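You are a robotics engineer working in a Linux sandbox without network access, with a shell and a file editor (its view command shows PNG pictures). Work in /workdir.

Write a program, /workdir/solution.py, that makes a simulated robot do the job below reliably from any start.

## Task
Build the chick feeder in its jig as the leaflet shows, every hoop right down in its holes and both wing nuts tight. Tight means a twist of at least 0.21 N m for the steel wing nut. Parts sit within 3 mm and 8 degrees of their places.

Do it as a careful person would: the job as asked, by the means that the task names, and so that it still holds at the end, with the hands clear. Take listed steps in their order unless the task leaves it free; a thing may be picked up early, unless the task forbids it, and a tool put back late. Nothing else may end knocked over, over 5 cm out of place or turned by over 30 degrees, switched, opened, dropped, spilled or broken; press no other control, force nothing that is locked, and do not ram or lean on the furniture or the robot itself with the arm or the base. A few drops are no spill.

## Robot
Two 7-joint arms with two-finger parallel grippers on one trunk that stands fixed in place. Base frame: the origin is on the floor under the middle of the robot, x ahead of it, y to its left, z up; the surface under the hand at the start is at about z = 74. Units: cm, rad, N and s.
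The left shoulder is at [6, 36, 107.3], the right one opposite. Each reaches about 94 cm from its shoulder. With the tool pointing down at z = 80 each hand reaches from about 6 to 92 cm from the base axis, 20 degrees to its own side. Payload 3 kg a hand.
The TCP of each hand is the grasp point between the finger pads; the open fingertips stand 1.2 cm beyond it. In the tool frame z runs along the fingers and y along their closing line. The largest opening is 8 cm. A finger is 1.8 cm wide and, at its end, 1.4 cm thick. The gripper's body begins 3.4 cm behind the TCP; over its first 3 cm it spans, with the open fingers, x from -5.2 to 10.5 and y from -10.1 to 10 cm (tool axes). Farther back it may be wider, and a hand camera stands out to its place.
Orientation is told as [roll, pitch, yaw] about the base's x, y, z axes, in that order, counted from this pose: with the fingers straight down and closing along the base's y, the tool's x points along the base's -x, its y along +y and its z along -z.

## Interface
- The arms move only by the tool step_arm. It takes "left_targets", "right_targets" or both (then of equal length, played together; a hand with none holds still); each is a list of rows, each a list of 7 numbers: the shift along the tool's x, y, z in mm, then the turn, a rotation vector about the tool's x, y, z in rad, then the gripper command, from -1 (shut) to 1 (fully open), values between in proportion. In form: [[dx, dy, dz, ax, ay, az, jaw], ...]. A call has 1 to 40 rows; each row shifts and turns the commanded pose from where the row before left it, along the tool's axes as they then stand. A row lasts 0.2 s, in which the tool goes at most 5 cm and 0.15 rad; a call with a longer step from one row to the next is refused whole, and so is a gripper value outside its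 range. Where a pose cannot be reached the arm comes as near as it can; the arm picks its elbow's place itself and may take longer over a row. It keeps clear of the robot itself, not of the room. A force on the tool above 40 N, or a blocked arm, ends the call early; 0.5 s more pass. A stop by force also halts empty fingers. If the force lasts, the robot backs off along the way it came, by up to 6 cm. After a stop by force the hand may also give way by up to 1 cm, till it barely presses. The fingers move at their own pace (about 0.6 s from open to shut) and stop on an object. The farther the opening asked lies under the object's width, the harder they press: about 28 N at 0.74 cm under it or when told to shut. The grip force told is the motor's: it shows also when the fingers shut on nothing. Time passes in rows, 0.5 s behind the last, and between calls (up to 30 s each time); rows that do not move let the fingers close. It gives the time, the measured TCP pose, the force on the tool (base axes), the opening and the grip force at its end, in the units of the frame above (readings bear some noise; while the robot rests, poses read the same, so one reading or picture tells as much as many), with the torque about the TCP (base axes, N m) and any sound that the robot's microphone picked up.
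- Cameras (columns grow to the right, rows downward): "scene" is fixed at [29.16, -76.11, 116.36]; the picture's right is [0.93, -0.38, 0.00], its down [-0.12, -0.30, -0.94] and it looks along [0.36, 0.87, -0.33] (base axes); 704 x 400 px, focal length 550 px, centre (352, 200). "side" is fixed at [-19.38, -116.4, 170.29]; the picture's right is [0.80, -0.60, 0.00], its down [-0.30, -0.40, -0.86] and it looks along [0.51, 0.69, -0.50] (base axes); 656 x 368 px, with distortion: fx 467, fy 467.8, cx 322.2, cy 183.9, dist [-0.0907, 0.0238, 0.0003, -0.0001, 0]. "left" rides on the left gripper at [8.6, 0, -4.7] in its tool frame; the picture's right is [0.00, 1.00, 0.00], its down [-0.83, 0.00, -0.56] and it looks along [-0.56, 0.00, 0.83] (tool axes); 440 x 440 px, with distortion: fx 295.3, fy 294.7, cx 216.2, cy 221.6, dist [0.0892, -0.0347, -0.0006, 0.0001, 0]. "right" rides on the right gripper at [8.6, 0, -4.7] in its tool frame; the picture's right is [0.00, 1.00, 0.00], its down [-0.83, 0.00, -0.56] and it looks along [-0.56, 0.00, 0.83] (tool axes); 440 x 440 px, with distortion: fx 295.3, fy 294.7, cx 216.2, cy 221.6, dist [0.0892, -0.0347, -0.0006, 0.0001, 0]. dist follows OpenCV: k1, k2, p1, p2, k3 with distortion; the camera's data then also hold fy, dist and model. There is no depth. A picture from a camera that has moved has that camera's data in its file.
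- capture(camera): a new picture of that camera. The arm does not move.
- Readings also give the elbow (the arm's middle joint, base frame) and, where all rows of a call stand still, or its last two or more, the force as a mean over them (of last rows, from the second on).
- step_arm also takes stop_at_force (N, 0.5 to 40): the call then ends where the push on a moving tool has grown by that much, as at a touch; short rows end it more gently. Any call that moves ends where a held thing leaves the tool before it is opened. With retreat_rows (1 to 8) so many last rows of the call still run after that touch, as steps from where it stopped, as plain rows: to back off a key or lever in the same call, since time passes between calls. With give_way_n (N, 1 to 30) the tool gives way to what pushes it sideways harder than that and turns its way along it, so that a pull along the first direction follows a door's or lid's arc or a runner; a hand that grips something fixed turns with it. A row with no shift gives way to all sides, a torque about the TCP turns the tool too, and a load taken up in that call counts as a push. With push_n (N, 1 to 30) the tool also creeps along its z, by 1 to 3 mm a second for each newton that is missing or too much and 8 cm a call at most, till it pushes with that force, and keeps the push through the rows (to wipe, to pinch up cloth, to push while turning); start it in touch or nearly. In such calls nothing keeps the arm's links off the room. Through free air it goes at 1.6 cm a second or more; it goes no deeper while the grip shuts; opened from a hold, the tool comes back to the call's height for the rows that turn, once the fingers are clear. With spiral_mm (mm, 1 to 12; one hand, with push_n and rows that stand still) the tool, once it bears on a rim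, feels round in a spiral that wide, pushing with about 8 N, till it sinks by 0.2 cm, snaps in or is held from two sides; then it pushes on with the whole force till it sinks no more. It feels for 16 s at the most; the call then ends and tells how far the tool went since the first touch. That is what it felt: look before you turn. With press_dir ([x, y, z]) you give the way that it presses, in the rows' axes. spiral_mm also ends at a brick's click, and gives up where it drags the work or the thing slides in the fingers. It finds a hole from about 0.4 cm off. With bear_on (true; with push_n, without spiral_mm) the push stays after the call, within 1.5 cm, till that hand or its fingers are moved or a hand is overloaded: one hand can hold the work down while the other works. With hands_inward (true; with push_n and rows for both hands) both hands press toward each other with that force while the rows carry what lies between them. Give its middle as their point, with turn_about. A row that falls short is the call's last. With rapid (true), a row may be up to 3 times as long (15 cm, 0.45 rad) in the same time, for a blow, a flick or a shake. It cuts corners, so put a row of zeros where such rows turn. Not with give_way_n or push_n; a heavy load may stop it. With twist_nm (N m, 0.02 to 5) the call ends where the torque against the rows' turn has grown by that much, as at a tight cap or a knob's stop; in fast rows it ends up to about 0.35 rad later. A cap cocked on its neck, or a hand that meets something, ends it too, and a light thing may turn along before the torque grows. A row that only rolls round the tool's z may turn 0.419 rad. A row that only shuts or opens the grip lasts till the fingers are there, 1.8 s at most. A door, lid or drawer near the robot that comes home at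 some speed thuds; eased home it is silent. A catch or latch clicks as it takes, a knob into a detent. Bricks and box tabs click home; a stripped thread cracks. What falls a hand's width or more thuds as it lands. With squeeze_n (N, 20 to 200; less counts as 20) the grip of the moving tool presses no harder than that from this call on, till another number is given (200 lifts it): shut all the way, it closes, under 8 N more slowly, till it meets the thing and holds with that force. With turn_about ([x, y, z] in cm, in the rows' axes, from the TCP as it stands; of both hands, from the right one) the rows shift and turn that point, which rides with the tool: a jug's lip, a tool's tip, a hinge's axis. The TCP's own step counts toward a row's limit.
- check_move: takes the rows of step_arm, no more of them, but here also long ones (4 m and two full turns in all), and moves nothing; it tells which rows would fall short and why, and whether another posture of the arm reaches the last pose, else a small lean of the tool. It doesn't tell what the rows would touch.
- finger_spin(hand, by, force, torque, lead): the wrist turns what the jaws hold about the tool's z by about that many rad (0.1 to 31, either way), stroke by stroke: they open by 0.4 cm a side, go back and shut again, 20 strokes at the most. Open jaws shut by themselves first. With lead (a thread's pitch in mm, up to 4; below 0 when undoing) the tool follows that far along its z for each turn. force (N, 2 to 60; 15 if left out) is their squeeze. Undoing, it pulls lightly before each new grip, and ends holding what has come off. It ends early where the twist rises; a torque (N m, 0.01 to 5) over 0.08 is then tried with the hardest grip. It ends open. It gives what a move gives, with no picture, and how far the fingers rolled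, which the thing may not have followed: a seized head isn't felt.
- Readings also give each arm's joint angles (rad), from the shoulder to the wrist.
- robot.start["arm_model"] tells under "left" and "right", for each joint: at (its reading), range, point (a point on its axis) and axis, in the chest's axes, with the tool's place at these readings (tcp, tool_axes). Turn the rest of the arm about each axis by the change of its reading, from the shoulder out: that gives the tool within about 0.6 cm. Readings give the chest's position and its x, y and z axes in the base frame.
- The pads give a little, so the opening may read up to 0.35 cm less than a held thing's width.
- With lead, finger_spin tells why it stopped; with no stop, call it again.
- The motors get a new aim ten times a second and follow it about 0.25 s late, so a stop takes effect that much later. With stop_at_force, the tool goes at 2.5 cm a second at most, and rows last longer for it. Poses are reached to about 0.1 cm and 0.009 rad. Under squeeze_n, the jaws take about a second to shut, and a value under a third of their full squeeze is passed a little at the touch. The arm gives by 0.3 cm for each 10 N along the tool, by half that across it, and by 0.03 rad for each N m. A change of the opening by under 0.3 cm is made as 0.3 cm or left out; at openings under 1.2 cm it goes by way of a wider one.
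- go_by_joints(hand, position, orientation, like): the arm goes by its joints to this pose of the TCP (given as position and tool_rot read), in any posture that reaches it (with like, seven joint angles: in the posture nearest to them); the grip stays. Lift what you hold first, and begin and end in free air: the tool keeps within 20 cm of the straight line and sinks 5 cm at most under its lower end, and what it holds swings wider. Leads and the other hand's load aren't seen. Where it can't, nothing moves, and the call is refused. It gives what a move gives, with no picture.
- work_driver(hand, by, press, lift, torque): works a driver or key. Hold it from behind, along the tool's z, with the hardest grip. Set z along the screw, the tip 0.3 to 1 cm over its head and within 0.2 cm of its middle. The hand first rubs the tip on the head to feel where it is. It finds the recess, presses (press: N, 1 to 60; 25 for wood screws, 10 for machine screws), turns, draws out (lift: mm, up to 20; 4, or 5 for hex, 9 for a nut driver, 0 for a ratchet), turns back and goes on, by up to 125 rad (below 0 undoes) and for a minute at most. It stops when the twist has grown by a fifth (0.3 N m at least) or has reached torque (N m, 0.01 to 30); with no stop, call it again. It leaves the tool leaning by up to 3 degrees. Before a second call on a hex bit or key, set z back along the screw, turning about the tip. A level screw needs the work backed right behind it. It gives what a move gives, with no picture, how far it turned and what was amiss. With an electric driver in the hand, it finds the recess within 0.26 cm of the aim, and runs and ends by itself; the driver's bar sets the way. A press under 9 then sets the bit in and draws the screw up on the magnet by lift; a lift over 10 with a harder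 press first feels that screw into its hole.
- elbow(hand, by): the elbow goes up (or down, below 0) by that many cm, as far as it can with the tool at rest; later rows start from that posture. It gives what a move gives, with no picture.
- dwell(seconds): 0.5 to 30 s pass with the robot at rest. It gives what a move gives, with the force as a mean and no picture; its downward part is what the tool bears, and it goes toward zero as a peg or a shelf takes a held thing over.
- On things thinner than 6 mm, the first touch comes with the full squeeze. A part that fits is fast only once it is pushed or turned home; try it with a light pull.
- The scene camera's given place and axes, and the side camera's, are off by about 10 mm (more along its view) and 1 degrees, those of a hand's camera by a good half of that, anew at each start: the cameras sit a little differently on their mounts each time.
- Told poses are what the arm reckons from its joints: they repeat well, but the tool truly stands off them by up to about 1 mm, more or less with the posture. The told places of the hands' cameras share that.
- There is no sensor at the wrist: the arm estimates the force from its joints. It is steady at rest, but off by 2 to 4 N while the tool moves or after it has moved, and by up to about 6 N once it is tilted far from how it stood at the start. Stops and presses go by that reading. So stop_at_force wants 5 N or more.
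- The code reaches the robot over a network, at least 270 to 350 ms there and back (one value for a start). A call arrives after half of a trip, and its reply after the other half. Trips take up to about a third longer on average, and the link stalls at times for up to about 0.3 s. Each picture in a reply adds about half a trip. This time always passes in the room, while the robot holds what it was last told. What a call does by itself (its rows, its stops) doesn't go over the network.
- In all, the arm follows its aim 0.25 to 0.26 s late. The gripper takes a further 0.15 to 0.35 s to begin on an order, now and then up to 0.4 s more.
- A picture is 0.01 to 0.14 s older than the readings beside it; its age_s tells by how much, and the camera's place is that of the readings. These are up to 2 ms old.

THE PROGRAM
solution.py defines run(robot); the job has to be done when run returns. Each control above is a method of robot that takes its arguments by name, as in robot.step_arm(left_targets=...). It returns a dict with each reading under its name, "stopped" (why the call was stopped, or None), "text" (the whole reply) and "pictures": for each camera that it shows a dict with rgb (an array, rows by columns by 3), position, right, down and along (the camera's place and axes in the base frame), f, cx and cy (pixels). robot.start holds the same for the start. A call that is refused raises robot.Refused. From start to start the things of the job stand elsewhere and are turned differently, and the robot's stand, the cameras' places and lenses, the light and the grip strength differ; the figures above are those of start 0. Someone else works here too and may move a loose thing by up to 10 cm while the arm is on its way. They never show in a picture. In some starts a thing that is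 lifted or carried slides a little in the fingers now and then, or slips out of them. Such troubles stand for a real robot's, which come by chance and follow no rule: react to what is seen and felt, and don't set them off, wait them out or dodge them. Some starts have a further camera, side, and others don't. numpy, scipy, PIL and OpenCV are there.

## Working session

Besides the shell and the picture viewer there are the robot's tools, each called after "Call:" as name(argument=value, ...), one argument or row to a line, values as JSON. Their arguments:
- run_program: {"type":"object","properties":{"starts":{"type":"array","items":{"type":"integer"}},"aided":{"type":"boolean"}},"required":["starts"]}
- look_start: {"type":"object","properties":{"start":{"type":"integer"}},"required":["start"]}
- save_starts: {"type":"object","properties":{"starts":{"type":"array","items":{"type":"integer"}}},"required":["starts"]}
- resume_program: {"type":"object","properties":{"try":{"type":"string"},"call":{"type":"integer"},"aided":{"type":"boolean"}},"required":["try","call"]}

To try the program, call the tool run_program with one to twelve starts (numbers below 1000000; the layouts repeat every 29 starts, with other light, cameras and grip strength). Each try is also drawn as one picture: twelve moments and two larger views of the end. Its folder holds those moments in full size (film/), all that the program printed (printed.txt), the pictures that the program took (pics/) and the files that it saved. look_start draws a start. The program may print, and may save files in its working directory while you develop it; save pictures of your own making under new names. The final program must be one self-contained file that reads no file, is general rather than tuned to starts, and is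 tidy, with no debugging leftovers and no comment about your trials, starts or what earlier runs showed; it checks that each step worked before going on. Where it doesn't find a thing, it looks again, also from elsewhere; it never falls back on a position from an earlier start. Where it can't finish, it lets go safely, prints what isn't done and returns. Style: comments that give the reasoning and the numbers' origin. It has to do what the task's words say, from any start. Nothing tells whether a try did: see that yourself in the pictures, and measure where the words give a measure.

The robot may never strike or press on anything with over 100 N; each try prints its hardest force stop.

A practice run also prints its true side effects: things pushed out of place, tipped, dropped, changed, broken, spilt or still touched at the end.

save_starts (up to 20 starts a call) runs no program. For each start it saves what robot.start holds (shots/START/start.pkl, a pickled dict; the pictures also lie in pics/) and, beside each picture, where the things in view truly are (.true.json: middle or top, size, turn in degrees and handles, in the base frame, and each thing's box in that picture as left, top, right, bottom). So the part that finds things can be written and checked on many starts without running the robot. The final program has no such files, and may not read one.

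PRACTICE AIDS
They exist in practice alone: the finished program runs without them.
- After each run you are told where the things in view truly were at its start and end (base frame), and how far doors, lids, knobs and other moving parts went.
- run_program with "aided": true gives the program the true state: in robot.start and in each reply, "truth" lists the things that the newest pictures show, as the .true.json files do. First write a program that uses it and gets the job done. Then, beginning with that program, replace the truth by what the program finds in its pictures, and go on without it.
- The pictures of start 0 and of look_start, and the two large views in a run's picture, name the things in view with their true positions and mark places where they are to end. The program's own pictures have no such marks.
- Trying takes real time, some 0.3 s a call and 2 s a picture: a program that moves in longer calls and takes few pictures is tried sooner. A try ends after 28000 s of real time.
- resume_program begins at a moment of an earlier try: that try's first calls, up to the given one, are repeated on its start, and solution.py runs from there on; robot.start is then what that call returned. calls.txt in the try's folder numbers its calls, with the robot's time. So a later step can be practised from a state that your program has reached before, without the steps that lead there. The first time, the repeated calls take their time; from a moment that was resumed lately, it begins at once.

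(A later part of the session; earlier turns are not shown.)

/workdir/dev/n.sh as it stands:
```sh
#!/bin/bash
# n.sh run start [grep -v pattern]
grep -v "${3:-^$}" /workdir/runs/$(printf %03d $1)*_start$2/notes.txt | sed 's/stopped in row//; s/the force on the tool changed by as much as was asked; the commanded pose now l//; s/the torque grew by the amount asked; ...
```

Call:
run_program(
  starts=[0,5,7,11,1,2,3,4,6,8,9,10],
  aided=true,
)

```text
start 0: the program ran to its end; ended at 636 s after 316 calls; force stops 0; side effects: feeder hoop1 is still touched; picture: runs/026_start0/film.png
truly, at the start (base frame, cm): trough partition middle [52.9, 24.0, 77.2], turned -100.0 degrees; trough partition middle [52.2, 20.1, 77.2], turned -100.0 degrees; wire hoop middle [82.2, 28.4, 77.5], turned -91.0 degrees; wire hoop middle [82.1, 25.1, 77.5], turned -91.0 degrees; wire hoop middle [82.0, 21.9, 77.5], turned -91.0 degrees; wire hoop middle [82.0, 18.7, 77.5], turned -91.0 degrees; wire hoop middle [81.9, 15.5, 77.5], turned -91.0 degrees; wire hoop middle [81.8, 12.4, 77.5], turned -91.0 degrees; wire hoop middle [81.8, 9.1, 77.5], turned -91.0 degrees; wire hoop middle [81.7, 6.0, 77.5], turned -91.0 degrees; fork bracket middle [48.6, -26.8, 80.2], turned 18.0 degrees; fork bracket middle [61.9, -33.5, 80.2], turned -109.0 degrees; red spinner bar middle [82.6, -13.4, 74.8], turned -93.0 degrees; steel wing nut middle [72.2, -2.3, 75.0], turned -84.0 degrees; steel wing nut middle [71.8, -13.7, 74.7], turned 79.0 degrees; partition block middle [52.6, 22.1, 75.0], turned -100.0 degrees
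truly, at the end (base frame, cm): trough partition middle [64.0, 3.6, 78.1], turned -90.0 degrees; trough partition middle [64.1, -7.6, 78.1], turned -90.0 degrees; wire hoop middle [64.1, 8.0, 80.9], turned -90.0 degrees; wire hoop middle [64.0, 5.0, 84.7], turned -90.0 degrees; wire hoop middle [82.0, 21.9, 77.5], turned -91.0 degrees; wire hoop middle [82.0, 18.7, 77.5], turned -91.0 degrees; wire hoop middle [81.9, 15.5, 77.5], turned -91.0 degrees; wire hoop middle [81.8, 12.4, 77.5], turned -91.0 degrees; wire hoop middle [81.8, 9.1, 77.5], turned -91.0 degrees; wire hoop middle [81.7, 6.0, 77.5], turned -91.0 degrees; fork bracket middle [48.6, -26.8, 80.2], turned 18.0 degrees; fork bracket middle [61.9, -33.5, 80.2], turned -109.0 degrees; red spinner bar middle [82.6, -13.4, 74.8], turned -93.0 degrees; steel wing nut middle [45.0, 0.1, 75.0], turned -90.0 degrees; steel wing nut middle [39.4, -13.3, 75.0], turned -133.0 degrees; feeder trough middle [64.0, -2.0, 77.3], turned -90.0 degrees
the nut slipped out of the jaws [ 44.1 -13.4  78.3] t 249.7
   lies ([43.6, -13.4, 74.7], -64.0, 90)
the nut slipped out of the jaws [ 41.1 -12.8  77.4] t 311.8
   lies ([42.5, -15.0, 74.6], -152.0, 117)
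TROUBLE the hoop would not go into its place
[4, 0, 1, 1, 1, 1, 1, 1]

start 5: the program ran to its end; ended at 1264 s after 712 calls; force stops 0; side effects: feeder nut1 is still touched; picture: runs/026_start5/film.png
truly, at the start (base frame, cm): trough partition middle [56.9, 28.3, 77.2], turned -123.0 degrees; trough partition middle [54.7, 24.9, 77.2], turned -123.0 degrees; wire hoop middle [75.7, 20.4, 77.5], turned -95.0 degrees; wire hoop middle [75.4, 17.2, 77.5], turned -95.0 degrees; wire hoop middle [75.2, 14.0, 77.5], turned -95.0 degrees; wire hoop middle [74.9, 10.8, 77.5], turned -95.0 degrees; wire hoop middle [74.6, 7.6, 77.5], turned -95.0 degrees; wire hoop middle [74.4, 4.5, 77.5], turned -95.0 degrees; wire hoop middle [74.1, 1.2, 77.5], turned -95.0 degrees; wire hoop middle [73.9, -1.9, 77.5], turned -95.0 degrees; fork bracket middle [45.0, -21.7, 80.2], turned -158.0 degrees; fork bracket middle [52.6, -46.6, 80.2], turned -77.0 degrees; red spinner bar middle [78.2, -24.4, 74.8], turned -90.0 degrees; steel wing nut middle [71.5, -22.7, 74.7], turned -70.0 degrees; steel wing nut middle [72.8, -16.4, 74.7], turned -134.0 degrees; partition block middle [55.8, 26.6, 75.0], turned -123.0 degrees
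truly, at the end (base frame, cm): trough partition middle [59.0, -12.6, 78.1], turned -90.0 degrees; trough partition middle [59.0, -1.3, 78.1], turned -90.0 degrees; wire hoop middle [59.0, 3.2, 80.9], turned -90.0 degrees; wire hoop middle [59.0, 0.4, 80.9], turned -90.0 degrees; wire hoop middle [58.9, -2.4, 80.9], turned -90.0 degrees; wire hoop middle [58.9, -5.2, 80.9], turned -90.0 degrees; wire hoop middle [58.9, -8.0, 80.9], turned -90.0 degrees; wire hoop middle [58.9, -10.8, 80.9], turned -90.0 degrees; wire hoop middle [59.0, -13.6, 80.9], turned -90.0 degrees; wire hoop middle [59.1, -16.4, 80.9], turned -90.0 degrees; fork bracket middle [59.3, 8.6, 81.7], turned 99.0 degrees; fork bracket middle [59.0, -22.3, 81.7], turned -89.0 degrees; red spinner bar middle [78.2, -24.4, 74.8], turned -90.0 degrees; steel wing nut middle [59.0, 9.7, 76.7], turned 135.0 degrees; steel wing nut middle [59.1, 9.1, 78.9], turned 1.0 degrees; hoop block middle [74.8, 9.2, 74.9], turned -95.0 degrees
the nut is not where it seemed to be [ 72.4 -16.8  74.1] t 104.7
the bracket is not in its place [59.   9.5 75.4] t 1045.8
   lies ([59.2, 8.5, 81.7], 95.0, 0)
TROUBLE the nut would not go into its place
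[8, 8, 8, 8, 8, 8, 8, 8, 0]

start 7: the program ran to its end; ended at 1858 s after 965 calls; force stops 0; side effects: none; picture: runs/026_start7/film.png
truly, at the start (base frame, cm): trough partition middle [52.9, 21.9, 77.2], turned -91.0 degrees; trough partition middle [52.9, 17.9, 77.2], turned -91.0 degrees; wire hoop middle [72.3, 22.4, 77.5], turned -94.0 degrees; wire hoop middle [72.1, 19.1, 77.5], turned -94.0 degrees; wire hoop middle [71.8, 15.9, 77.5], turned -94.0 degrees; wire hoop middle [71.6, 12.7, 77.5], turned -94.0 degrees; wire hoop middle [71.4, 9.5, 77.5], turned -94.0 degrees; wire hoop middle [71.2, 6.4, 77.5], turned -94.0 degrees; wire hoop middle [70.9, 3.1, 77.5], turned -94.0 degrees; wire hoop middle [70.7, 0.0, 77.5], turned -94.0 degrees; fork bracket middle [58.1, -41.4, 80.2], turned -95.0 degrees; fork bracket middle [48.4, -24.9, 80.2], turned 162.0 degrees; red spinner bar middle [70.0, -33.2, 74.8], turned 0.0 degrees; steel wing nut middle [71.1, -11.9, 74.7], turned 103.0 degrees; steel wing nut middle [78.6, -9.0, 74.7], turned 148.0 degrees; partition block middle [52.9, 19.9, 75.0], turned -91.0 degrees
truly, at the end (base frame, cm): trough partition middle [59.2, -1.4, 78.1], turned -90.0 degrees; trough partition middle [59.1, -12.5, 78.1], turned -90.0 degrees; wire hoop middle [59.0, 3.2, 80.9], turned -90.0 degrees; wire hoop middle [59.0, 0.4, 80.9], turned -90.0 degrees; wire hoop middle [59.1, -2.4, 80.9], turned -90.0 degrees; wire hoop middle [59.1, -5.2, 80.9], turned -90.0 degrees; wire hoop middle [59.2, -8.0, 80.9], turned -90.0 degrees; wire hoop middle [59.1, -11.0, 80.9], turned -89.0 degrees; wire hoop middle [59.2, -13.6, 80.9], turned -90.0 degrees; wire hoop middle [59.2, -16.4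, 80.9], turned -90.0 degrees; fork bracket middle [59.1, -22.3, 81.7], turned -90.0 degrees; fork bracket middle [59.2, 8.4, 81.7], turned 92.0 degrees; red spinner bar middle [59.2, -7.0, 86.5], turned 90.0 degrees; steel wing nut middle [59.1, -23.5, 76.7], turned 120.0 degrees; partition block middle [52.9, 19.9, 75.0], turned -91.0 degrees; rusty burner middle [61.5, -65.0, 75.9], turned -90.0 degrees
[8, 8, 8, 8, 8, 3, 8, 8]

start 11: the program ran to its end; ended at 1776 s after 929 calls; force stops 0; side effects: none; picture: runs/026_start11/film.png
truly, at the start (base frame, cm): trough partition middle [54.2, 24.6, 77.2], turned -93.0 degrees; trough partition middle [53.9, 20.6, 77.2], turned -93.0 degrees; wire hoop middle [72.7, 15.3, 77.5], turned -83.0 degrees; wire hoop middle [73.1, 12.1, 77.5], turned -83.0 degrees; wire hoop middle [73.5, 8.9, 77.5], turned -83.0 degrees; wire hoop middle [73.9, 5.7, 77.5], turned -83.0 degrees; wire hoop middle [74.2, 2.5, 77.5], turned -83.0 degrees; wire hoop middle [74.6, -0.5, 77.5], turned -83.0 degrees; wire hoop middle [75.0, -3.8, 77.5], turned -83.0 degrees; wire hoop middle [75.4, -6.9, 77.5], turned -83.0 degrees; fork bracket middle [63.2, -38.9, 80.2], turned -80.0 degrees; fork bracket middle [51.4, -45.1, 80.2], turned -151.0 degrees; red spinner bar middle [79.4, -30.7, 74.8], turned -85.0 degrees; steel wing nut middle [72.1, -14.5, 74.7], turned 77.0 degrees; steel wing nut middle [71.0, -36.5, 74.7], turned 93.0 degrees; partition block middle [54.0, 22.6, 75.0], turned -93.0 degrees
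truly, at the end (base frame, cm): trough partition middle [59.1, -6.4, 78.1], turned -90.0 degrees; trough partition middle [59.1, -17.5, 78.1], turned -90.0 degrees; wire hoop middle [59.0, -2.5, 80.9], turned -90.0 degrees; wire hoop middle [59.1, -4.7, 80.9], turned -90.0 degrees; wire hoop middle [59.0, -7.5, 80.9], turned -90.0 degrees; wire hoop middle [59.2, -10.3, 80.9], turned -90.0 degrees; wire hoop middle [59.1, -13.7, 80.9], turned -90.0 degrees; wire hoop middle [59.1, -16.5, 80.9], turned -90.0 degrees; wire hoop middle [59.2, -19.3, 80.9], turned -90.0 degrees; wire hoop middle [59.2, -22.1, 80.9], turned -90.0 degrees; fork bracket middle [59.0, -27.3, 81.7], turned -90.0 degrees; fork bracket middle [59.1, 3.4, 81.7], turned 90.0 degrees; red spinner bar middle [59.1, -12.1, 86.5], turned -90.0 degrees; steel wing nut middle [59.1, 4.6, 76.7], turned -59.0 degrees; steel wing nut middle [59.1, -28.6, 76.7], turned 127.0 degrees; partition block middle [54.0, 22.7, 75.0], turned -93.0 degrees
the hoop could not be reached without touching something
[8, 8, 8, 8, 8, 8, 8, 8]

start 1: the program ran to its end; ended at 703 s after 381 calls; force stops 2, the hardest at 40 N; side effects: feeder hoop1 is still touched; picture: runs/026_start1/film.png
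truly, at the start (base frame, cm): trough partition middle [51.3, 15.6, 77.2], turned -100.0 degrees; trough partition middle [50.6, 11.7, 77.2], turned -100.0 degrees; wire hoop middle [75.8, 7.0, 77.5], turned -89.0 degrees; wire hoop middle [75.8, 3.7, 77.5], turned -89.0 degrees; wire hoop middle [75.9, 0.5, 77.5], turned -89.0 degrees; wire hoop middle [76.0, -2.7, 77.5], turned -89.0 degrees; wire hoop middle [76.1, -5.9, 77.5], turned -89.0 degrees; wire hoop middle [76.2, -9.0, 77.5], turned -89.0 degrees; wire hoop middle [76.2, -12.3, 77.5], turned -89.0 degrees; wire hoop middle [76.3, -15.4, 77.5], turned -89.0 degrees; fork bracket middle [51.3, -38.7, 80.2], turned -86.0 degrees; fork bracket middle [62.4, -48.1, 80.2], turned -7.0 degrees; red spinner bar middle [84.1, -35.3, 74.8], turned 14.0 degrees; steel wing nut middle [67.3, -11.5, 74.7], turned 170.0 degrees; steel wing nut middle [71.4, -22.2, 74.7], turned 14.0 degrees; partition block middle [50.9, 13.7, 75.0], turned -100.0 degrees
truly, at the end (base frame, cm): trough partition middle [59.0, -6.3, 78.1], turned -90.0 degrees; trough partition middle [59.0, -17.6, 78.1], turned -90.0 degrees; wire hoop middle [59.1, -2.0, 80.9], turned -90.0 degrees; wire hoop middle [59.0, -5.0, 84.6], turned -90.0 degrees; wire hoop middle [75.9, 0.5, 77.5], turned -89.0 degrees; wire hoop middle [76.0, -2.7, 77.5], turned -89.0 degrees; wire hoop middle [76.1, -5.9, 77.5], turned -89.0 degrees; wire hoop middle [76.2, -9.0, 77.5], turned -89.0 degrees; wire hoop middle [76.2, -12.3, 77.5], turned -89.0 degrees; wire hoop middle [76.3, -15.4, 77.5], turned -89.0 degrees; fork bracket middle [51.3, -38.7, 80.2], turned -86.0 degrees; fork bracket middle [62.4, -48.1, 80.2], turned -7.0 degrees; red spinner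 bar middle [84.1, -35.3, 74.8], turned 14.0 degrees; steel wing nut middle [39.2, -0.8, 75.0], turned -47.0 degrees; steel wing nut middle [40.1, -21.0, 75.0], turned 44.0 degrees; feeder trough middle [59.0, -12.0, 77.3], turned -90.0 degrees
the nut was not between the jaws [ 40.1 -15.1  74.6] t 184.6
the nut was not between the jaws [ 40.5 -17.4  74.5] t 231.0
the nut could not be reached without touching something [ 38.9 -17.2  74.9] t 259.7
the nut is not where it seemed to be [ 70.8 -22.   73.9] t 365.5
the nut was not between the jaws [ 72.6 -29.6  74.5] t 402.1
the nut was not between the jaws [ 40.9 -22.1  74.5] t 486.4
TROUBLE the hoop would not go into its place
[3, 1, 1, 1, 1, 1, 1, 1]

start 2: the program ran to its end; ended at 1251 s after 655 calls; force stops 0; side effects: none; picture: runs/026_start2/film.png
truly, at the start (base frame, cm): trough partition middle [58.3, 29.9, 77.2], turned -89.0 degrees; trough partition middle [58.3, 25.9, 77.2], turned -89.0 degrees; wire hoop middle [73.5, 24.0, 77.5], turned -95.0 degrees; wire hoop middle [73.3, 20.7, 77.5], turned -95.0 degrees; wire hoop middle [73.0, 17.5, 77.5], turned -95.0 degrees; wire hoop middle [72.7, 14.3, 77.5], turned -95.0 degrees; wire hoop middle [72.5, 11.1, 77.5], turned -95.0 degrees; wire hoop middle [72.2, 8.1, 77.5], turned -95.0 degrees; wire hoop middle [72.0, 4.8, 77.5], turned -95.0 degrees; wire hoop middle [71.7, 1.7, 77.5], turned -95.0 degrees; fork bracket middle [38.2, -25.6, 80.2], turned 153.0 degrees; fork bracket middle [44.3, -12.5, 80.2], turned 135.0 degrees; red spinner bar middle [77.6, -15.9, 74.8], turned 89.0 degrees; steel wing nut middle [68.3, -7.5, 74.7], turned -33.0 degrees; steel wing nut middle [71.9, -15.5, 75.0], turned -129.0 degrees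; feeder trough middle [59.0, -2.0, 77.3], turned -90.0 degrees
truly, at the end (base frame, cm): trough partition middle [59.0, 3.5, 78.1], turned -90.0 degrees; trough partition middle [58.9, -7.7, 78.1], turned -90.0 degrees; wire hoop middle [59.0, 8.1, 80.9], turned -90.0 degrees; wire hoop middle [58.9, 5.3, 80.9], turned -90.0 degrees; wire hoop middle [58.9, 2.5, 80.9], turned -90.0 degrees; wire hoop middle [58.9, -0.3, 80.9], turned -90.0 degrees; wire hoop middle [58.9, -3.1, 80.9], turned -90.0 degrees; wire hoop middle [58.9, -5.9, 80.9], turned -90.0 degrees; wire hoop middle [58.9, -8.7, 80.9], turned -90.0 degrees; wire hoop middle [58.9, -11.5, 80.9], turned -90.0 degrees; fork bracket middle [59.0, -17.5, 81.7], turned -90.0 degrees; fork bracket middle [59.1, 13.3, 81.7], turned 93.0 degrees; red spinner bar middle [77.6, -15.9, 74.8], turned 89.0 degrees; steel wing nut middle [59.1, 14.6, 76.7], turned -45.0 degrees; steel wing nut middle [57.9, -35.1, 75.0], turned 45.0 degrees; partition block middle [58.3, 27.9, 75.0], turned -90.0 degrees
the bracket is not in its place [59.  14.4 75.4] t 1127.7
   lies ([59.1, 13.3, 81.7], 93.0, 0)
TROUBLE the bracket is not to be found
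[8, 8, 8, 8, 8, 8, 8, 8]

start 3: the program ran to its end; ended at 490 s after 282 calls; force stops 0; side effects: feeder hoop3 is still touched; picture: runs/026_start3/film.png
truly, at the start (base frame, cm): trough partition middle [64.1, 24.0, 77.2], turned -113.0 degrees; trough partition middle [62.5, 20.3, 77.2], turned -113.0 degrees; wire hoop middle [80.1, 24.4, 77.5], turned -100.0 degrees; wire hoop middle [79.5, 21.1, 77.5], turned -100.0 degrees; wire hoop middle [79.0, 18.0, 77.5], turned -100.0 degrees; wire hoop middle [78.4, 14.8, 77.5], turned -100.0 degrees; wire hoop middle [77.8, 11.7, 77.5], turned -100.0 degrees; wire hoop middle [77.3, 8.6, 77.5], turned -100.0 degrees; wire hoop middle [76.7, 5.4, 77.5], turned -100.0 degrees; wire hoop middle [76.1, 2.3, 77.5], turned -100.0 degrees; fork bracket middle [74.8, -9.2, 80.2], turned -75.0 degrees; fork bracket middle [46.8, -8.6, 80.2], turned -168.0 degrees; red spinner bar middle [64.8, -33.0, 74.8], turned -4.0 degrees; steel wing nut middle [71.9, -19.2, 74.7], turned 57.0 degrees; steel wing nut middle [81.8, -26.7, 74.7], turned -88.0 degrees; feeder trough middle [64.0, -7.0, 77.3], turned -90.0 degrees
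truly, at the end (base frame, cm): trough partition middle [64.0, -12.6, 78.1], turned -90.0 degrees; trough partition middle [64.1, -1.3, 78.1], turned -90.0 degrees; wire hoop middle [64.1, 3.0, 80.9], turned -90.0 degrees; wire hoop middle [64.1, 0.2, 80.9], turned -90.0 degrees; wire hoop middle [64.1, -2.6, 80.9], turned -90.0 degrees; wire hoop middle [64.0, -5.5, 84.7], turned -90.0 degrees; wire hoop middle [77.8, 11.7, 77.5], turned -100.0 degrees; wire hoop middle [77.3, 8.6, 77.5], turned -100.0 degrees; wire hoop middle [76.7, 5.4, 77.5], turned -100.0 degrees; wire hoop middle [76.1, 2.3, 77.5], turned -100.0 degrees; fork bracket middle [74.8, -9.2, 80.2], turned -75.0 degrees; fork bracket middle [46.8, -8.6, 80.2], turned -168.0 degrees; red spinner bar middle [64.8, -33.0, 74.8], turned -4.0 degrees; steel wing nut middle [45.0, 0.9, 75.0], turned 19.0 degrees; steel wing nut middle [40.5, -21.6, 75.0], turned -135.0 degrees; feeder trough middle [64.1, -7.0, 77.3], turned -90.0 degrees
TROUBLE the hoop would not go into its place
[3, 3, 1, 0, 1, 1, 1, 1]

start 4: the program ran to its end; ended at 1863 s after 942 calls; force stops 0; side effects: none; picture: runs/026_start4/film.png
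truly, at the start (base frame, cm): trough partition middle [47.6, 34.4, 77.2], turned -69.0 degrees; trough partition middle [49.0, 30.7, 77.2], turned -69.0 degrees; wire hoop middle [72.4, 32.6, 77.5], turned -93.0 degrees; wire hoop middle [72.3, 29.3, 77.5], turned -93.0 degrees; wire hoop middle [72.1, 26.1, 77.5], turned -93.0 degrees; wire hoop middle [71.9, 23.0, 77.5], turned -93.0 degrees; wire hoop middle [71.8, 19.8, 77.5], turned -93.0 degrees; wire hoop middle [71.6, 16.7, 77.5], turned -93.0 degrees; wire hoop middle [71.5, 13.4, 77.5], turned -93.0 degrees; wire hoop middle [71.3, 10.3, 77.5], turned -93.0 degrees; fork bracket middle [72.8, -12.4, 80.2], turned 64.0 degrees; fork bracket middle [50.5, -33.0, 80.2], turned 159.0 degrees; red spinner bar middle [78.6, -15.5, 74.8], turned -89.0 degrees; steel wing nut middle [71.0, 2.3, 74.7], turned 131.0 degrees; steel wing nut middle [70.5, -21.7, 74.7], turned 61.0 degrees; partition block middle [48.3, 32.6, 75.0], turned -69.0 degrees
truly, at the end (base frame, cm): trough partition middle [59.1, 8.7, 78.1], turned -90.0 degrees; trough partition middle [59.2, -2.5, 78.1], turned -90.0 degrees; wire hoop middle [59.1, 13.2, 80.9], turned -90.0 degrees; wire hoop middle [59.0, 9.8, 80.9], turned -90.0 degrees; wire hoop middle [59.0, 7.6, 80.9], turned -90.0 degrees; wire hoop middle [59.2, 4.8, 80.9], turned -90.0 degrees; wire hoop middle [59.1, 1.8, 80.9], turned -90.0 degrees; wire hoop middle [59.2, -0.8, 80.9], turned -90.0 degrees; wire hoop middle [59.2, -4.2, 80.9], turned -90.0 degrees; wire hoop middle [59.2, -6.4, 80.9], turned -90.0 degrees; fork bracket middle [59.1, 18.4, 81.7], turned 91.0 degrees; fork bracket middle [59.1, -12.3, 81.7], turned -90.0 degrees; red spinner bar middle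 [59.2, 3.0, 86.5], turned -91.0 degrees; steel wing nut middle [59.1, 19.7, 76.7], turned -45.0 degrees; steel wing nut middle [59.1, -13.5, 76.7], turned 127.0 degrees; partition block middle [48.2, 32.7, 75.0], turned -70.0 degrees
the hoop could not be reached without touching something
the hoop could not be reached without touching something
the hoop could not be reached without touching something
[8, 8, 8, 8, 2, 8, 8, 8]

start 6: the program ran to its end; ended at 1410 s after 789 calls; force stops 0; side effects: feeder nut1 is still touched; picture: runs/026_start6/film.png
truly, at the start (base frame, cm): trough partition middle [54.1, 24.3, 77.2], turned -82.0 degrees; trough partition middle [54.7, 20.4, 77.2], turned -82.0 degrees; wire hoop middle [70.7, 19.4, 77.5], turned -78.0 degrees; wire hoop middle [71.4, 16.1, 77.5], turned -78.0 degrees; wire hoop middle [72.0, 13.0, 77.5], turned -78.0 degrees; wire hoop middle [72.7, 9.9, 77.5], turned -78.0 degrees; wire hoop middle [73.3, 6.7, 77.5], turned -78.0 degrees; wire hoop middle [74.0, 3.7, 77.5], turned -78.0 degrees; wire hoop middle [74.6, 0.5, 77.5], turned -78.0 degrees; wire hoop middle [75.3, -2.6, 77.5], turned -78.0 degrees; fork bracket middle [69.7, -38.3, 80.2], turned 76.0 degrees; fork bracket middle [50.1, -39.2, 80.2], turned 22.0 degrees; red spinner bar middle [79.9, -29.4, 74.8], turned -91.0 degrees; steel wing nut middle [69.7, -15.0, 75.0], turned -74.0 degrees; steel wing nut middle [72.7, -23.8, 74.7], turned -96.0 degrees; partition block middle [54.4, 22.3, 75.0], turned -82.0 degrees
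truly, at the end (base frame, cm): trough partition middle [58.9, -6.4, 78.1], turned -90.0 degrees; trough partition middle [58.9, -17.6, 78.1], turned -90.0 degrees; wire hoop middle [58.9, -1.9, 80.9], turned -90.0 degrees; wire hoop middle [58.9, -4.7, 80.9], turned -90.0 degrees; wire hoop middle [58.9, -7.5, 80.9], turned -90.0 degrees; wire hoop middle [58.9, -10.3, 80.9], turned -90.0 degrees; wire hoop middle [58.9, -13.1, 80.9], turned -90.0 degrees; wire hoop middle [58.9, -15.9, 80.9], turned -90.0 degrees; wire hoop middle [58.9, -18.7, 80.9], turned -90.0 degrees; wire hoop middle [58.9, -21.5, 80.9], turned -90.0 degrees; fork bracket middle [58.9, 3.4, 81.7], turned 90.0 degrees; fork bracket middle [58.9, -27.4, 81.7], turned -90.0 degrees; red spinner bar middle [79.9, -29.4, 74.8], turned -91.0 degrees; steel wing nut middle [58.9, 4.6, 76.7], turned -154.0 degrees; steel wing nut middle [58.9, 4.2, 78.8], turned -179.0 degrees; hoop block middle [73.0, 8.4, 74.9], turned -78.0 degrees
the nut slipped out of the jaws [ 73.7 -24.   86.1] t 178.7
   lies ([76.6, -22.4, 75.0], -51.0, 0)
the bracket is not in its place [58.9  4.5 75.5] t 1077.8
   lies ([59.0, 3.4, 81.7], 90.0, 0)
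TROUBLE the nut would not go into its place
[8, 8, 8, 8, 8, 8, 8, 8, 0]

start 8: the program ran to its end; ended at 1852 s after 954 calls; force stops 0; side effects: none; picture: runs/026_start8/film.png
truly, at the start (base frame, cm): trough partition middle [53.3, 16.1, 77.2], turned -128.0 degrees; trough partition middle [50.8, 12.9, 77.2], turned -128.0 degrees; wire hoop middle [78.7, 29.3, 77.5], turned -91.0 degrees; wire hoop middle [78.6, 26.0, 77.5], turned -91.0 degrees; wire hoop middle [78.6, 22.8, 77.5], turned -91.0 degrees; wire hoop middle [78.5, 19.6, 77.5], turned -91.0 degrees; wire hoop middle [78.5, 16.4, 77.5], turned -91.0 degrees; wire hoop middle [78.4, 13.3, 77.5], turned -91.0 degrees; wire hoop middle [78.3, 10.0, 77.5], turned -91.0 degrees; wire hoop middle [78.3, 6.9, 77.5], turned -91.0 degrees; fork bracket middle [76.8, -16.3, 80.2], turned 107.0 degrees; fork bracket middle [50.8, -11.7, 80.2], turned -136.0 degrees; red spinner bar middle [80.1, -36.7, 74.8], turned -174.0 degrees; steel wing nut middle [72.8, 0.0, 74.7], turned -117.0 degrees; steel wing nut middle [78.1, -27.4, 74.7], turned 47.0 degrees; partition block middle [52.1, 14.5, 75.0], turned -128.0 degrees
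truly, at the end (base frame, cm): trough partition middle [64.1, -7.5, 78.1], turned 90.0 degrees; trough partition middle [64.1, 3.7, 78.1], turned -90.0 degrees; wire hoop middle [64.0, 8.2, 80.9], turned -90.0 degrees; wire hoop middle [64.0, 5.4, 80.9], turned -90.0 degrees; wire hoop middle [64.1, 2.6, 80.9], turned -90.0 degrees; wire hoop middle [64.2, -0.2, 80.9], turned -90.0 degrees; wire hoop middle [64.2, -3.0, 80.9], turned -90.0 degrees; wire hoop middle [64.2, -5.8, 80.9], turned -90.0 degrees; wire hoop middle [64.0, -8.8, 80.9], turned -90.0 degrees; wire hoop middle [64.2, -11.4, 80.9], turned 90.0 degrees; fork bracket middle [64.1, 13.5, 81.7], turned 92.0 degrees; fork bracket middle [64.0, -17.2, 81.7], turned -88.0 degrees; red spinner bar middle [64.1, -1.8, 86.5], turned -90.0 degrees; steel wing nut middle [64.1, 14.7, 76.7], turned -57.0 degrees; steel wing nut middle [64.1, -18.5, 76.7], turned -67.0 degrees; partition block middle [52.0, 14.5, 75.0], turned -127.0 degrees
[8, 8, 8, 8, 8, 8, 1, 8]

start 9: the program ran to its end; ended at 726 s after 416 calls; force stops 0; side effects: feeder hoop7 is still touched; picture: runs/026_start9/film.png
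truly, at the start (base frame, cm): trough partition middle [57.1, 26.2, 77.2], turned -83.0 degrees; trough partition middle [57.5, 22.2, 77.2], turned -83.0 degrees; wire hoop middle [76.6, 20.3, 77.5], turned -101.0 degrees; wire hoop middle [76.0, 17.0, 77.5], turned -101.0 degrees; wire hoop middle [75.4, 13.9, 77.5], turned -101.0 degrees; wire hoop middle [74.8, 10.7, 77.5], turned -101.0 degrees; wire hoop middle [74.2, 7.6, 77.5], turned -101.0 degrees; wire hoop middle [73.6, 4.5, 77.5], turned -101.0 degrees; wire hoop middle [73.0, 1.3, 77.5], turned -101.0 degrees; wire hoop middle [72.5, -1.8, 77.5], turned -101.0 degrees; fork bracket middle [53.2, -39.6, 80.2], turned -31.0 degrees; fork bracket middle [71.7, -36.8, 80.2], turned -152.0 degrees; red spinner bar middle [44.7, -1.4, 74.8], turned 74.0 degrees; steel wing nut middle [72.0, -15.8, 74.7], turned 60.0 degrees; steel wing nut middle [72.5, -26.9, 74.7], turned -145.0 degrees; partition block middle [57.3, 24.2, 75.0], turned -83.0 degrees
truly, at the end (base frame, cm): trough partition middle [59.0, -1.4, 78.1], turned -90.0 degrees; trough partition middle [58.9, -12.6, 78.1], turned -90.0 degrees; wire hoop middle [59.1, 3.0, 80.9], turned -90.0 degrees; wire hoop middle [59.0, 0.2, 80.9], turned -90.0 degrees; wire hoop middle [59.0, -2.6, 80.9], turned -90.0 degrees; wire hoop middle [59.0, -5.5, 80.9], turned -90.0 degrees; wire hoop middle [59.0, -8.2, 80.9], turned -90.0 degrees; wire hoop middle [59.0, -11.1, 80.9], turned -90.0 degrees; wire hoop middle [59.0, -13.9, 80.9], turned -90.0 degrees; wire hoop middle [58.8, -16.9, 84.7], turned -91.0 degrees; fork bracket middle [53.2, -39.6, 80.2], turned -31.0 degrees; fork bracket middle [71.7, -36.8, 80.2], turned -152.0 degrees;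 red spinner bar middle [44.7, -1.4, 74.8], turned 74.0 degrees; steel wing nut middle [40.2, 6.9, 75.0], turned -45.0 degrees; steel wing nut middle [40.1, -27.3, 75.0], turned -1.0 degrees; feeder trough middle [59.0, -7.0, 77.3], turned -90.0 degrees
TROUBLE the hoop would not go into its place
[2, 2, 2, 2, 2, 1, 1, 1]

start 10: the program ran to its end; ended at 1403 s after 782 calls; force stops 0; side effects: feeder nut1 is still touched; picture: runs/026_start10/film.png
truly, at the start (base frame, cm): trough partition middle [61.5, 39.0, 77.2], turned -110.0 degrees; trough partition middle [60.1, 35.2, 77.2], turned -110.0 degrees; wire hoop middle [73.3, 24.4, 77.5], turned -84.0 degrees; wire hoop middle [73.6, 21.1, 77.5], turned -84.0 degrees; wire hoop middle [74.0, 18.0, 77.5], turned -84.0 degrees; wire hoop middle [74.3, 14.8, 77.5], turned -84.0 degrees; wire hoop middle [74.7, 11.6, 77.5], turned -84.0 degrees; wire hoop middle [75.0, 8.5, 77.5], turned -84.0 degrees; wire hoop middle [75.3, 5.2, 77.5], turned -84.0 degrees; wire hoop middle [75.7, 2.2, 77.5], turned -84.0 degrees; fork bracket middle [61.7, -26.3, 80.2], turned 116.0 degrees; fork bracket middle [73.2, -21.8, 80.2], turned -22.0 degrees; red spinner bar middle [40.4, -7.3, 74.8], turned 88.0 degrees; steel wing nut middle [77.8, -5.5, 74.7], turned 26.0 degrees; steel wing nut middle [75.8, -13.7, 74.7], turned -70.0 degrees; partition block middle [60.8, 37.1, 75.0], turned -110.0 degrees
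truly, at the end (base frame, cm): trough partition middle [59.0, -2.7, 78.1], turned -90.0 degrees; trough partition middle [58.9, 8.6, 78.1], turned -90.0 degrees; wire hoop middle [58.9, 13.1, 80.9], turned -90.0 degrees; wire hoop middle [59.0, 10.3, 80.9], turned -90.0 degrees; wire hoop middle [59.0, 7.5, 80.9], turned -90.0 degrees; wire hoop middle [59.0, 4.7, 80.9], turned -90.0 degrees; wire hoop middle [59.0, 1.9, 80.9], turned -90.0 degrees; wire hoop middle [59.0, -0.9, 80.9], turned -90.0 degrees; wire hoop middle [59.0, -3.7, 80.9], turned -90.0 degrees; wire hoop middle [59.0, -6.5, 80.9], turned -90.0 degrees; fork bracket middle [58.9, 18.3, 81.7], turned 89.0 degrees; fork bracket middle [58.9, -12.5, 81.7], turned -86.0 degrees; red spinner bar middle [40.4, -7.3, 74.8], turned 88.0 degrees; steel wing nut middle [59.0, 19.6, 76.7], turned -153.0 degrees; steel wing nut middle [59.1, 19.2, 78.9], turned 2.0 degrees; feeder trough middle [59.0, 3.0, 77.3], turned -90.0 degrees
the bracket is not in its place [58.9 19.6 75.5] t 1115.7
   lies ([58.8, 18.2, 81.7], 89.0, 0)
the nut is not where it seemed to be [ 50.8 -42.   74. ] t 1181.7
TROUBLE the nut would not go into its place
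[8, 8, 8, 8, 8, 8, 8, 8]
```

```bash
cd /workdir && for s in 0 1 3 9; do echo == $s; W=200 dev/n.sh 26 $s 'trough' | tail -7; done; for s in 2 5 6 10 7 11 4 8; do echo == $s; W=200 dev/n.sh 26 $s 'trough' | grep 'inspect bracket\|straighten bracket\|inspect bar'; done
```

```text
== 0
 597 #93 home True 0.01 F [-1.8 -1.   1.8]
 604 #95 inspect hoop 0.91 [-0.1  -0.2   0.01] [3.8 0.6 0.3] [([64.1, 8.0, 80.9], -90.0, 4)]
 604 #95 plan hoop left 3.9 [82.2 25.2 80.4] pitch 0 yaw -1
 613 #97 refit hoop 0.91 39 moved [-0.05 -0.12  0.04] 1.3
 620 #98 refit hoop 0.82 16 moved [ 0.02 -0.    0.05] 0.2
 622 #98 grip 0.26
 631 #100 hold hoop 0.88 [-0.05 -0.    0.15] [ 0.  -1.1  0. ]
== 1
 666 #116 home True 0.20 F [0.5 1.3 1.3]
 674 #118 inspect hoop 0.87 [-0.   -0.06  0.12] [ 2.6  0.1 -0.5] [([59.1, -2.0, 80.9], -90.0, 3)]
 674 #118 plan hoop left 3.9 [75.7  3.8 80.1] pitch 0 yaw 1
 682 #120 refit hoop 0.90 36 moved [ 0.03 -0.12  0.05] 1.7
 687 #121 refit hoop 0.83 15 moved [-0.01 -0.    0.03] 0.1
 689 #121 grip 0.27
 698 #123 hold hoop 0.92 [ 0.01 -0.01  0.06] [-0.1 -0.  -0.1]
== 3
 452 #86 home True 0.14 F [-0.3 -1.3 -0.2]
 460 #88 inspect hoop 0.91 [ 0.01 -0.09  0.  ] [ 1.9 -0.2 -0.2] [([64.1, -2.6, 80.9], -90.0, 1)]
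 460 #88 plan hoop left 4.0 [78.3 14.8 80.2] pitch 0 yaw -10
 468 #90 refit hoop 0.92 43 moved [ 0.11 -0.09  0.01] 1.0
 474 #91 refit hoop 0.91 43 moved [ 0.01 -0.   -0.  ] 0.2
 476 #91 grip 0.26
 485 #93 hold hoop 0.92 [-0.06 -0.    0.15] [-0.2 -1.4  0.1]
== 9
 680 #127 home False -0.02 F [ 0.1 -0.3  6.7]
 687 #129 inspect hoop 0.85 [ 0.02 -0.13  0.05] [ 1.8 -0.2  0.3] [([59.0, -13.9, 80.9], -90.0, 1)]
 687 #129 plan hoop right 2.4 [72.3 -1.7 80.3] pitch 0 yaw -10
 704 #131 refit hoop 0.95 44 moved [0.04 0.15 0.03] 1.3
 709 #132 refit hoop 0.92 29 moved [-0.01 -0.    0.02] 0.1
 711 #132 grip 0.26
 720 #134 hold hoop 0.86 [ 0.04 -0.01  0.15] [-0.2 -0.2 -0. ]
== 2
 772 #143 inspect bracket 0.80 [-0.   -0.05  0.12] [0.6 0.7 1.9] [([59.0, 13.4, 81.7], 90.0, 0)]
 812 #149 inspect bracket 0.77 [-0.04  0.08  0.  ] [-0.5  0.9  0.3] [([59.1, -17.3, 81.7], -90.0, 0)]
1128 #159 inspect bracket 0.48 [ 0.05 -0.03 -0.02] [-0.  -0.2  2.7] [([59.1, 13.3, 81.7], 93.0, 0)]
== 5
 728 #142 inspect bracket 0.77 [-0.09 -0.11  0.01] [ 0.9  1.4 -0.9] [([59.0, 8.4, 81.7], 90.0, 0)]
 768 #148 inspect bracket 0.83 [-0.01  0.01 -0.08] [-0.1  0.3 -0. ] [([59.0, -22.3, 81.7], -89.0, 0)]
1046 #157 inspect bracket 0.44 [-0.08 -0.18 -0.07] [ 0.2 -1.1  5. ] [([59.2, 8.5, 81.7], 95.0, 0)]
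== 6
 755 #143 inspect bracket 0.81 [-0.09 -0.03 -0.02] [0.6 0.8 0.2] [([59.0, 3.3, 81.7], 90.0, 0)]
 805 #149 inspect bracket 0.82 [-0.04 -0.09  0.06] [-0.3  0.7  0.8] [([58.9, -27.3, 81.7], -89.0, 0)]
1078 #158 inspect bracket 0.48 [ 0.01 -0.01 -0.03] [ 0.1 -0.4  0.2] [([59.0, 3.4, 81.7], 90.0, 0)]
== 10
 798 #146 inspect bracket 0.80 [-0.06 -0.11 -0.04] [1.  1.1 0. ] [([59.0, 18.4, 81.7], 90.0, 0)]
 834 #152 inspect bracket 0.81 [-0.02  0.02 -0.06] [-0.9  0.3  0.6] [([58.9, -12.2, 81.7], -90.0, 0)]
1116 #161 inspect bracket 0.46 [-0.07  0.06 -0.04] [ 0.2 -0.4 -0.9] [([58.8, 18.2, 81.7], 89.0, 0)]
== 7
 745 #139 inspect bracket 0.78 [ 0.01 -0.08  0.09] [0.2 0.5 2.5] [([59.1, 8.4, 81.7], 90.0, 0)]
 745 #139 straighten bracket 2.1379844684198943
 784 #144 inspect bracket 0.82 [-0.04 -0.21  0.08] [1.3 0.3 0.8] [([59.1, 8.4, 81.7], 90.0, 0)]
 824 #150 inspect bracket 0.80 [-0.04  0.09  0.08] [-0.9  0.8  0.9] [([59.0, -22.3, 81.7], -90.0, 0)]
1115 #160 inspect bracket 0.55 [ 0.02 -0.05 -0.03] [-0.1 -0.2  2.3] [([59.1, 8.5, 81.7], 92.0, 0)]
1520 #180 inspect bracket 0.58 [ 0.01 -0.1  -0.04] [ 0.2 -0.6  3.1] [([58.9, -22.4, 81.7], -87.0, 0)]
1520 #180 straighten bracket 2.0843165686826137
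1556 #185 inspect bracket 0.58 [ 0.04  0.   -0.04] [ 0.1 -0.2 -0. ] [([59.0, -22.5, 81.7], -90.0, 0)]
1848 #218 inspect bar 0.99 [-0.03 -0.   -0.04] [ 4.8 -1.3 -0.3] [([59.2, -7.0, 86.5], 90.0, 1)]
== 11
 791 #139 inspect bracket 0.80 [-0.09 -0.15  0.01] [ 1.1  1.3 -0.7] [([59.1, 3.4, 81.7], 90.0, 0)]
 825 #145 inspect bracket 0.88 [-0.04  0.09 -0.  ] [-1.   0.3  0.2] [([59.0, -27.3, 81.7], -90.0, 0)]
1097 #155 inspect bracket 0.52 [ 0.1  -0.18 -0.05] [ 0.1 -0.2  4.2] [([59.2, 3.3, 81.7], 94.0, 0)]
1097 #155 straighten bracket 2.180347689258229
1124 #160 inspect bracket 0.57 [ 0.07 -0.05 -0.04] [ 0.  -0.4  0.1] [([59.1, 3.3, 81.7], 90.0, 0)]
1501 #177 inspect bracket 0.51 [ 0.01 -0.15 -0.06] [ 0.5 -0.9  5.1] [([58.9, -27.4, 81.7], -84.0, 0)]
1501 #177 straighten bracket 2.0855946663836993
1534 #182 inspect bracket 0.63 [-0.07 -0.09 -0.02] [ 0.2 -0.5 -0.1] [([59.0, -27.2, 81.7], -90.0, 0)]
1771 #214 inspect bar 0.97 [ 0.03 -0.08 -0.12] [-9.4 -0.5 -0.1] [([59.1, -12.1, 86.5], -90.0, 0)]
== 4
 765 #143 inspect bracket 0.80 [ 0.06 -0.06 -0.01] [0.3 0.2 4.2] [([59.1, 18.5, 81.7], 90.0, 0)]
 765 #143 straighten bracket 2.1113596596666317
 803 #148 inspect bracket 0.81 [-0.07 -0.1   0.03] [1.1 0.3 0.9] [([59.0, 18.3, 81.7], 91.0, 0)]
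 843 #154 inspect bracket 0.81 [-0.08  0.05 -0.02] [ 0.1  0.4 -0.7] [([59.2, -12.2, 81.7], -90.0, 0)]
1133 #163 inspect bracket 0.51 [-0.15 -0.09 -0.05] [ 0.1 -1.2  0.1] [([59.1, 18.3, 81.7], 90.0, 0)]
1520 #180 inspect bracket 0.53 [ 0.16 -0.13  0.05] [-0.5  1.   7.2] [([58.8, -12.5, 81.7], -83.0, 0)]
1520 #180 straighten bracket 2.145419727244375
1551 #185 inspect bracket 0.53 [ 0.09  0.03 -0.04] [ 0.1 -0.   0.2] [([59.0, -12.4, 81.7], -90.0, 0)]
1857 #218 inspect bar 0.96 [ 0.01 -0.01 -0.07] [ 5.  -0.8 -0.3] [([59.2, 3.0, 86.5], -91.0, 0)]
== 8
 752 #139 inspect bracket 0.78 [ 0.01 -0.08 -0.05] [0.3 0.2 3.5] [([64.1, 13.3, 81.7], 90.0, 0)]
 752 #139 straighten bracket 2.1692350393695072
 788 #144 inspect bracket 0.82 [-0.05 -0.    0.  ] [0.6 0.6 0.4] [([63.9, 13.3, 81.7], 90.0, 0)]
 829 #150 inspect bracket 0.79 [-0.03  0.06  0.03] [-0.7  0.4 -1.6] [([64.0, -17.3, 81.7], -90.0, 0)]
1118 #159 inspect bracket 0.56 [ 0.07 -0.12  0.04] [0.  0.3 1.5] [([64.2, 13.4, 81.7], 91.0, 0)]
1468 #174 inspect bracket 0.58 [ 0.12 -0.1  -0.07] [-0.2 -0.   5.1] [([63.8, -17.4, 81.7], -85.0, 0)]
1468 #174 straighten bracket 2.1577235992625248
1507 #179 inspect bracket 0.60 [-0.03 -0.05 -0.04] [-0.3 -0.5  1.2] [([63.8, -17.3, 81.7], -90.0, 0)]
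1847 #216 inspect bar 1.00 [ 0.03 -0.06 -0.17] [ 0.1 -1.1 -0.4] [([64.1, -1.8, 86.5], -90.0, 0)]
```

```bash
cd /workdir && W=170 dev/n.sh 26 1 'trough' | sed -n 18,100p | grep -v 'study\|hoop\|partition'; echo; W=170 dev/n.sh 26 0 'trough' | sed -n 18,70p | grep -v 'study\|hoop\|partition'
```

```text
  93 #24 nut [ 66.8   -11.6    73.929] 150.0
 104 #26   right [ 67.3 -11.4  74.6] [-0.02  1.    0.  ]
 104 #26 plan nut move right 7.2 960 to [ 40. -15.  75.] 180 pitch 0 yaw -10 -> -0
 130 #28 refit nut 0.87 53 moved [ 0.05 -0.02 -0.01] 1.6
 136 #29 refit nut 0.87 53 moved [ 0.    0.   -0.01] 0.1
 138 #29 STOP  6 (right hand):  [ 67.73 -11.47  75.26] F[0.6 0.  1.3]
 138 #29 ground 0.03 [0.6 0.  1.3]
 140 #29 grip 1.76
 159 #31   right [ 40.3 -14.2  74.5] [0.37 0.93 0.  ]
 159 #31 plan nut move left 4.6 1 to [40. -0. 75.] 155 pitch 8 yaw -97 -> -135
 170 #33 refit nut 0.83 120 moved [-0.12  0.01  0.04] 3.2
 177 #34 refit nut 0.87 98 moved [0.02 0.   0.01] 0.6
 180 #34 STOP  7 (left hand): i [ 40.3  -13.77  75.3 ] F[ 0.1 -0.8  2.1]
 180 #34 ground -0.09 [ 0.1 -0.8  2.1]
 182 #34 grip 1.22
 185 #34 MISHAP the nut was not between the jaws [ 40.072 -15.148  74.63 ]
 199 #38   right [ 41.  -18.3  74.5] [-0.33  0.94  0.  ]
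 199 #38 plan nut move right 3.7 1 to [ 40. -13.  75.] -18 pitch 8 yaw 111 -> 90
 217 #40 refit nut 0.88 120 moved [-0.08  0.   -0.04] 1.4
 225 #41 refit nut 0.89 98 moved [-0.01  0.01 -0.01] 0.3
 226 #41 STOP  3 (right hand):  [ 40.99 -18.77  75.37] F[ 0.9 -0.6  2.5]
 226 #41 ground 0.06 [ 0.9 -0.6  2.5]
 228 #41 grip 0.0
 231 #41 MISHAP the nut was not between the jaws [ 40.516 -17.373  74.529]
 244 #45   right [ 38.  -17.3  74.4] [-0.    0.89 -0.45]
 244 #45 plan nut move right 1.2 960 to [41. -7. 75.] -90 pitch 0 yaw 7 -> -0
 253 #47 refit nut 0.85 117 moved [ 0.03 -0.02 -0.01] 1.6
 259 #47 STOP  3 (right hand): the force on the tool passed its limit at 40 N (the readings are from after the [ 37.68 -17.22  75.25] F[-1.4 -1.4  2.6]
 260 #47 MISHAP the nut could not be reached without touching something [ 38.905 -17.165  74.928]
 270 #51   right [ 38.  -17.3  74.5] [-0.    0.89 -0.45]
 270 #51 plan nut move right 1.2 960 to [41. -7. 75.] -90 pitch 0 yaw 7 -> -0
 281 #53 refit nut 0.87 117 moved [ 0.    0.01 -0.01] 0.1
 286 #54 refit nut 0.84 95 moved [ 0.03  0.03 -0.05] 1.4
 288 #54 STOP  2 (right hand):  [ 37.68 -17.34  75.26] F[-0.4 -0.6  2.2]
 288 #54 ground 0.03 [-0.4 -0.6  2.2]
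 290 #54 grip 3.0
 307 #56   right [40.2 -7.  74.5] [-0.    0.89 -0.45]
 307 #56 plan nut move left 6.8 1 to [40. -0. 75.] 135 pitch 25 yaw 0 -> -135
 319 #58 refit nut 0.86 117 moved [0.05 0.02 0.08] 0.3
 326 #59 refit nut 0.87 101 moved [-0.02  0.01  0.02] 0.5
 329 #59 STOP  6 (left hand): i [39.67 -6.95 75.48] F[-0.7  0.2  2.6]
 329 #59 ground -0.11 [-0.7  0.2  2.6]
 331 #59 grip 2.97
 358 #61   left [39.2 -0.7 74.9] [0. 0. 1.]
 366 #63   right [ 72.9 -18.9  74.6] [-0.26  0.97  0.  ]
 366 #63 MISHAP the nut is not where it seemed to be [ 70.8   -22.     73.929]
 381 #67   right [ 71.9 -30.3  74.6] [0.31 0.95 0.  ]
 381 #67 plan nut move right 8.6 1 to [ 40. -20.  75.] 17 pitch 8 yaw 45 -> 90
 390 #69 refit nut 0.87 120 moved [-0.01 -0.02 -0.05] 1.1
 395 #70 refit nut 0.88 98 moved [-0.01  0.02 -0.  ] 0.5
 397 #70 STOP  5 (right hand):  [ 71.6  -30.61  75.36] F[ 0.1 -0.4  1.7]
 397 #70 ground 0.05 [ 0.1 -0.4  1.7]
 400 #70 grip 0.0
 402 #70 MISHAP the nut was not between the jaws [ 72.632 -29.561  74.527]
 413 #74   right [ 74.1 -25.4  74.6] [-0.32  0.95  0.  ]
 413 #74 plan nut move right 4.8 960 to [ 41. -22.  75.] -135 pitch 0 yaw 107 -> 0
 431 #76 refit nut 0.80 114 moved [-0.04 -0.07 -0.02] 1.3
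 436 #77 refit nut 0.79 100 moved [ 0.01  0.01 -0.02] 0.2
 439 #77 STOP  6 (right hand):  [ 73.83 -25.39  75.25] F[-0.7  0.3  2.6]
 439 #77 ground 0.03 [-0.7  0.3  2.6]
 441 #77 grip 2.65
 466 #79   right [ 40.2 -21.3  74.6] [-0.34  0.94  0.  ]
 466 #79 plan nut move right 3.1 1 to [ 40. -20.  75.] -18 pitch 8 yaw -45 -> 90
 475 #81 refit nut 0.85 120 moved [ 0.03 -0.01 -0.05] 1.8
 480 #82 refit nut 0.86 99 moved [ 0.01 -0.05 -0.05] 0.8
 482 #82 STOP  5 (right hand):  [ 39.86 -20.96  75.36] F[-0.8  0.3  3. ]
 482 #82 ground 0.06 [-0.8  0.3  3. ]
 484 #82 STOP  1 (right hand): the force on the tool passed its limit at 40 N (the readings are from after the [ 39.87 -20.95  75.37] F[ 0.3 -0.4 -0.9]
 484 #82 grip 0.24
 486 #82 MISHAP the nut was not between the jaws [ 40.94  -22.058  74.474]
 498 #86   right [ 41.5 -22.8  74.8] [0. 0. 1.]

  90 #24 nut [ 71.6   -13.2    74.169] 60.0
 102 #26   right [72.1 -2.4 74.9] [0. 0. 1.]
 102 #26 plan nut move right 8.7 960 to [45.  0. 74.] 90 pitch 8 yaw 5 -> -0
 123 #28 refit nut 0.84 80 moved [-0.04  0.03 -0.02] 1.4
 128 #29 refit nut 0.85 80 moved [ 0.01  0.   -0.01] 0.2
 131 #29 grip 2.98
 151 #31   right [45.   0.  74.9] [0. 0. 1.]
 159 #33   right [ 71.7 -13.7  74.7] [-0.03  1.    0.  ]
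 159 #33 plan nut move right 9.9 960 to [ 46. -15.  75.] -135 pitch 8 yaw 3 -> 150
 174 #35 refit nut 0.93 48 moved [-0.01 -0.05  0.  ] 1.2
 179 #36 refit nut 0.93 49 moved [-0. -0.  0.] 0.2
 182 #36 STOP  7 (right hand):  [ 72.1  -13.87  75.31] F[-1.4  0.6  2.9]
 182 #36 ground -0.14 [-1.4  0.6  2.9]
 184 #36 grip 2.98
 210 #38   right [ 44.9 -13.9  74.5] [-0.    0.89 -0.45]
 210 #38 plan nut move right 12.0 1 to [ 40. -14.  75.] 45 pitch 25 yaw -44 -> 135
 234 #40 refit nut 0.90 117 moved [-0.04 -0.05 -0.03] 1.4
 240 #41 refit nut 0.82 83 moved [ 0.02 -0.03 -0.03] 0.5
 243 #41 STOP  5 (right hand):  [ 44.56 -13.64  75.49] F[0.  0.5 1.2]
 243 #41 ground -0.08 [0.  0.5 1.2]
 244 #41 grip 2.98
 250 #41 STOP  12 (right hand): the held thing left the tool; the commanded pose is now the measured one [ 43.06 -13.56  79.35] F[-0.1  0.1  0.8]
 250 #41 MISHAP the nut slipped out of the jaws [ 44.135 -13.435  78.29 ]
 288 #47   right [ 43.6 -13.5  74.7] [0.34 0.94 0.  ]
 288 #47 plan nut move right 8.0 1 to [ 40. -14.  75.] 63 pitch 8 yaw 24 -> 135
 296 #49 refit nut 0.86 120 moved [-0.07  0.02 -0.03] 2.3
 301 #50 refit nut 0.81 86 moved [ 0.06  0.01 -0.06] 0.7
 304 #50 STOP  7 (right hand):  [ 43.08 -13.71  75.29] F[-0.3  0.8  1.3]
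 304 #50 ground -0.13 [-0.3  0.8  1.3]
 306 #50 grip 2.88
 312 #50 STOP  15 (right hand): the held thing left the tool; the commanded pose is now the measured one [ 41.09 -13.61  78.9 ] F[0.6 1.4 0.5]
 312 #50 MISHAP the nut slipped out of the jaws [ 41.119 -12.789  77.409]
 329 #56   right [ 42.5 -15.   74.5] [ 0.    0.89 -0.45]
 329 #56 plan nut move right 6.5 960 to [ 41. -15.  75.] -135 pitch 0 yaw 119 -> -45
 341 #58 refit nut 0.85 117 moved [ 0.04 -0.02  0.  ] 1.8
 348 #59 refit nut 0.85 78 moved [-0.    0.01 -0.02] 0.2
 351 #59 STOP  7 (right hand):  [ 42.69 -15.36  75.21] F[-0.6  0.7  1.7]
 351 #59 ground -0.13 [-0.6  0.7  1.7]
 353 #59 grip 3.0
 377 #61   right [ 40.2 -14.2  74.5] [-0.    0.89 -0.45]
 377 #61 plan nut move right 11.7 1 to [ 40. -14.  75.] 45 pitch 25 yaw -46 -> 135
 402 #63 refit nut 0.89 117 moved [-0.05 -0.02 -0.02] 0.8
 412 #64 refit nut 0.83 84 moved [ 0.03 -0.01 -0.03] 0.6
 414 #64 STOP  3 (right hand):  [ 39.76 -13.91  75.47] F[ 0.6  0.4 -0.1]
 414 #64 ground -0.12 [ 0.6  0.4 -0.1]
 415 #64 grip 2.98
```

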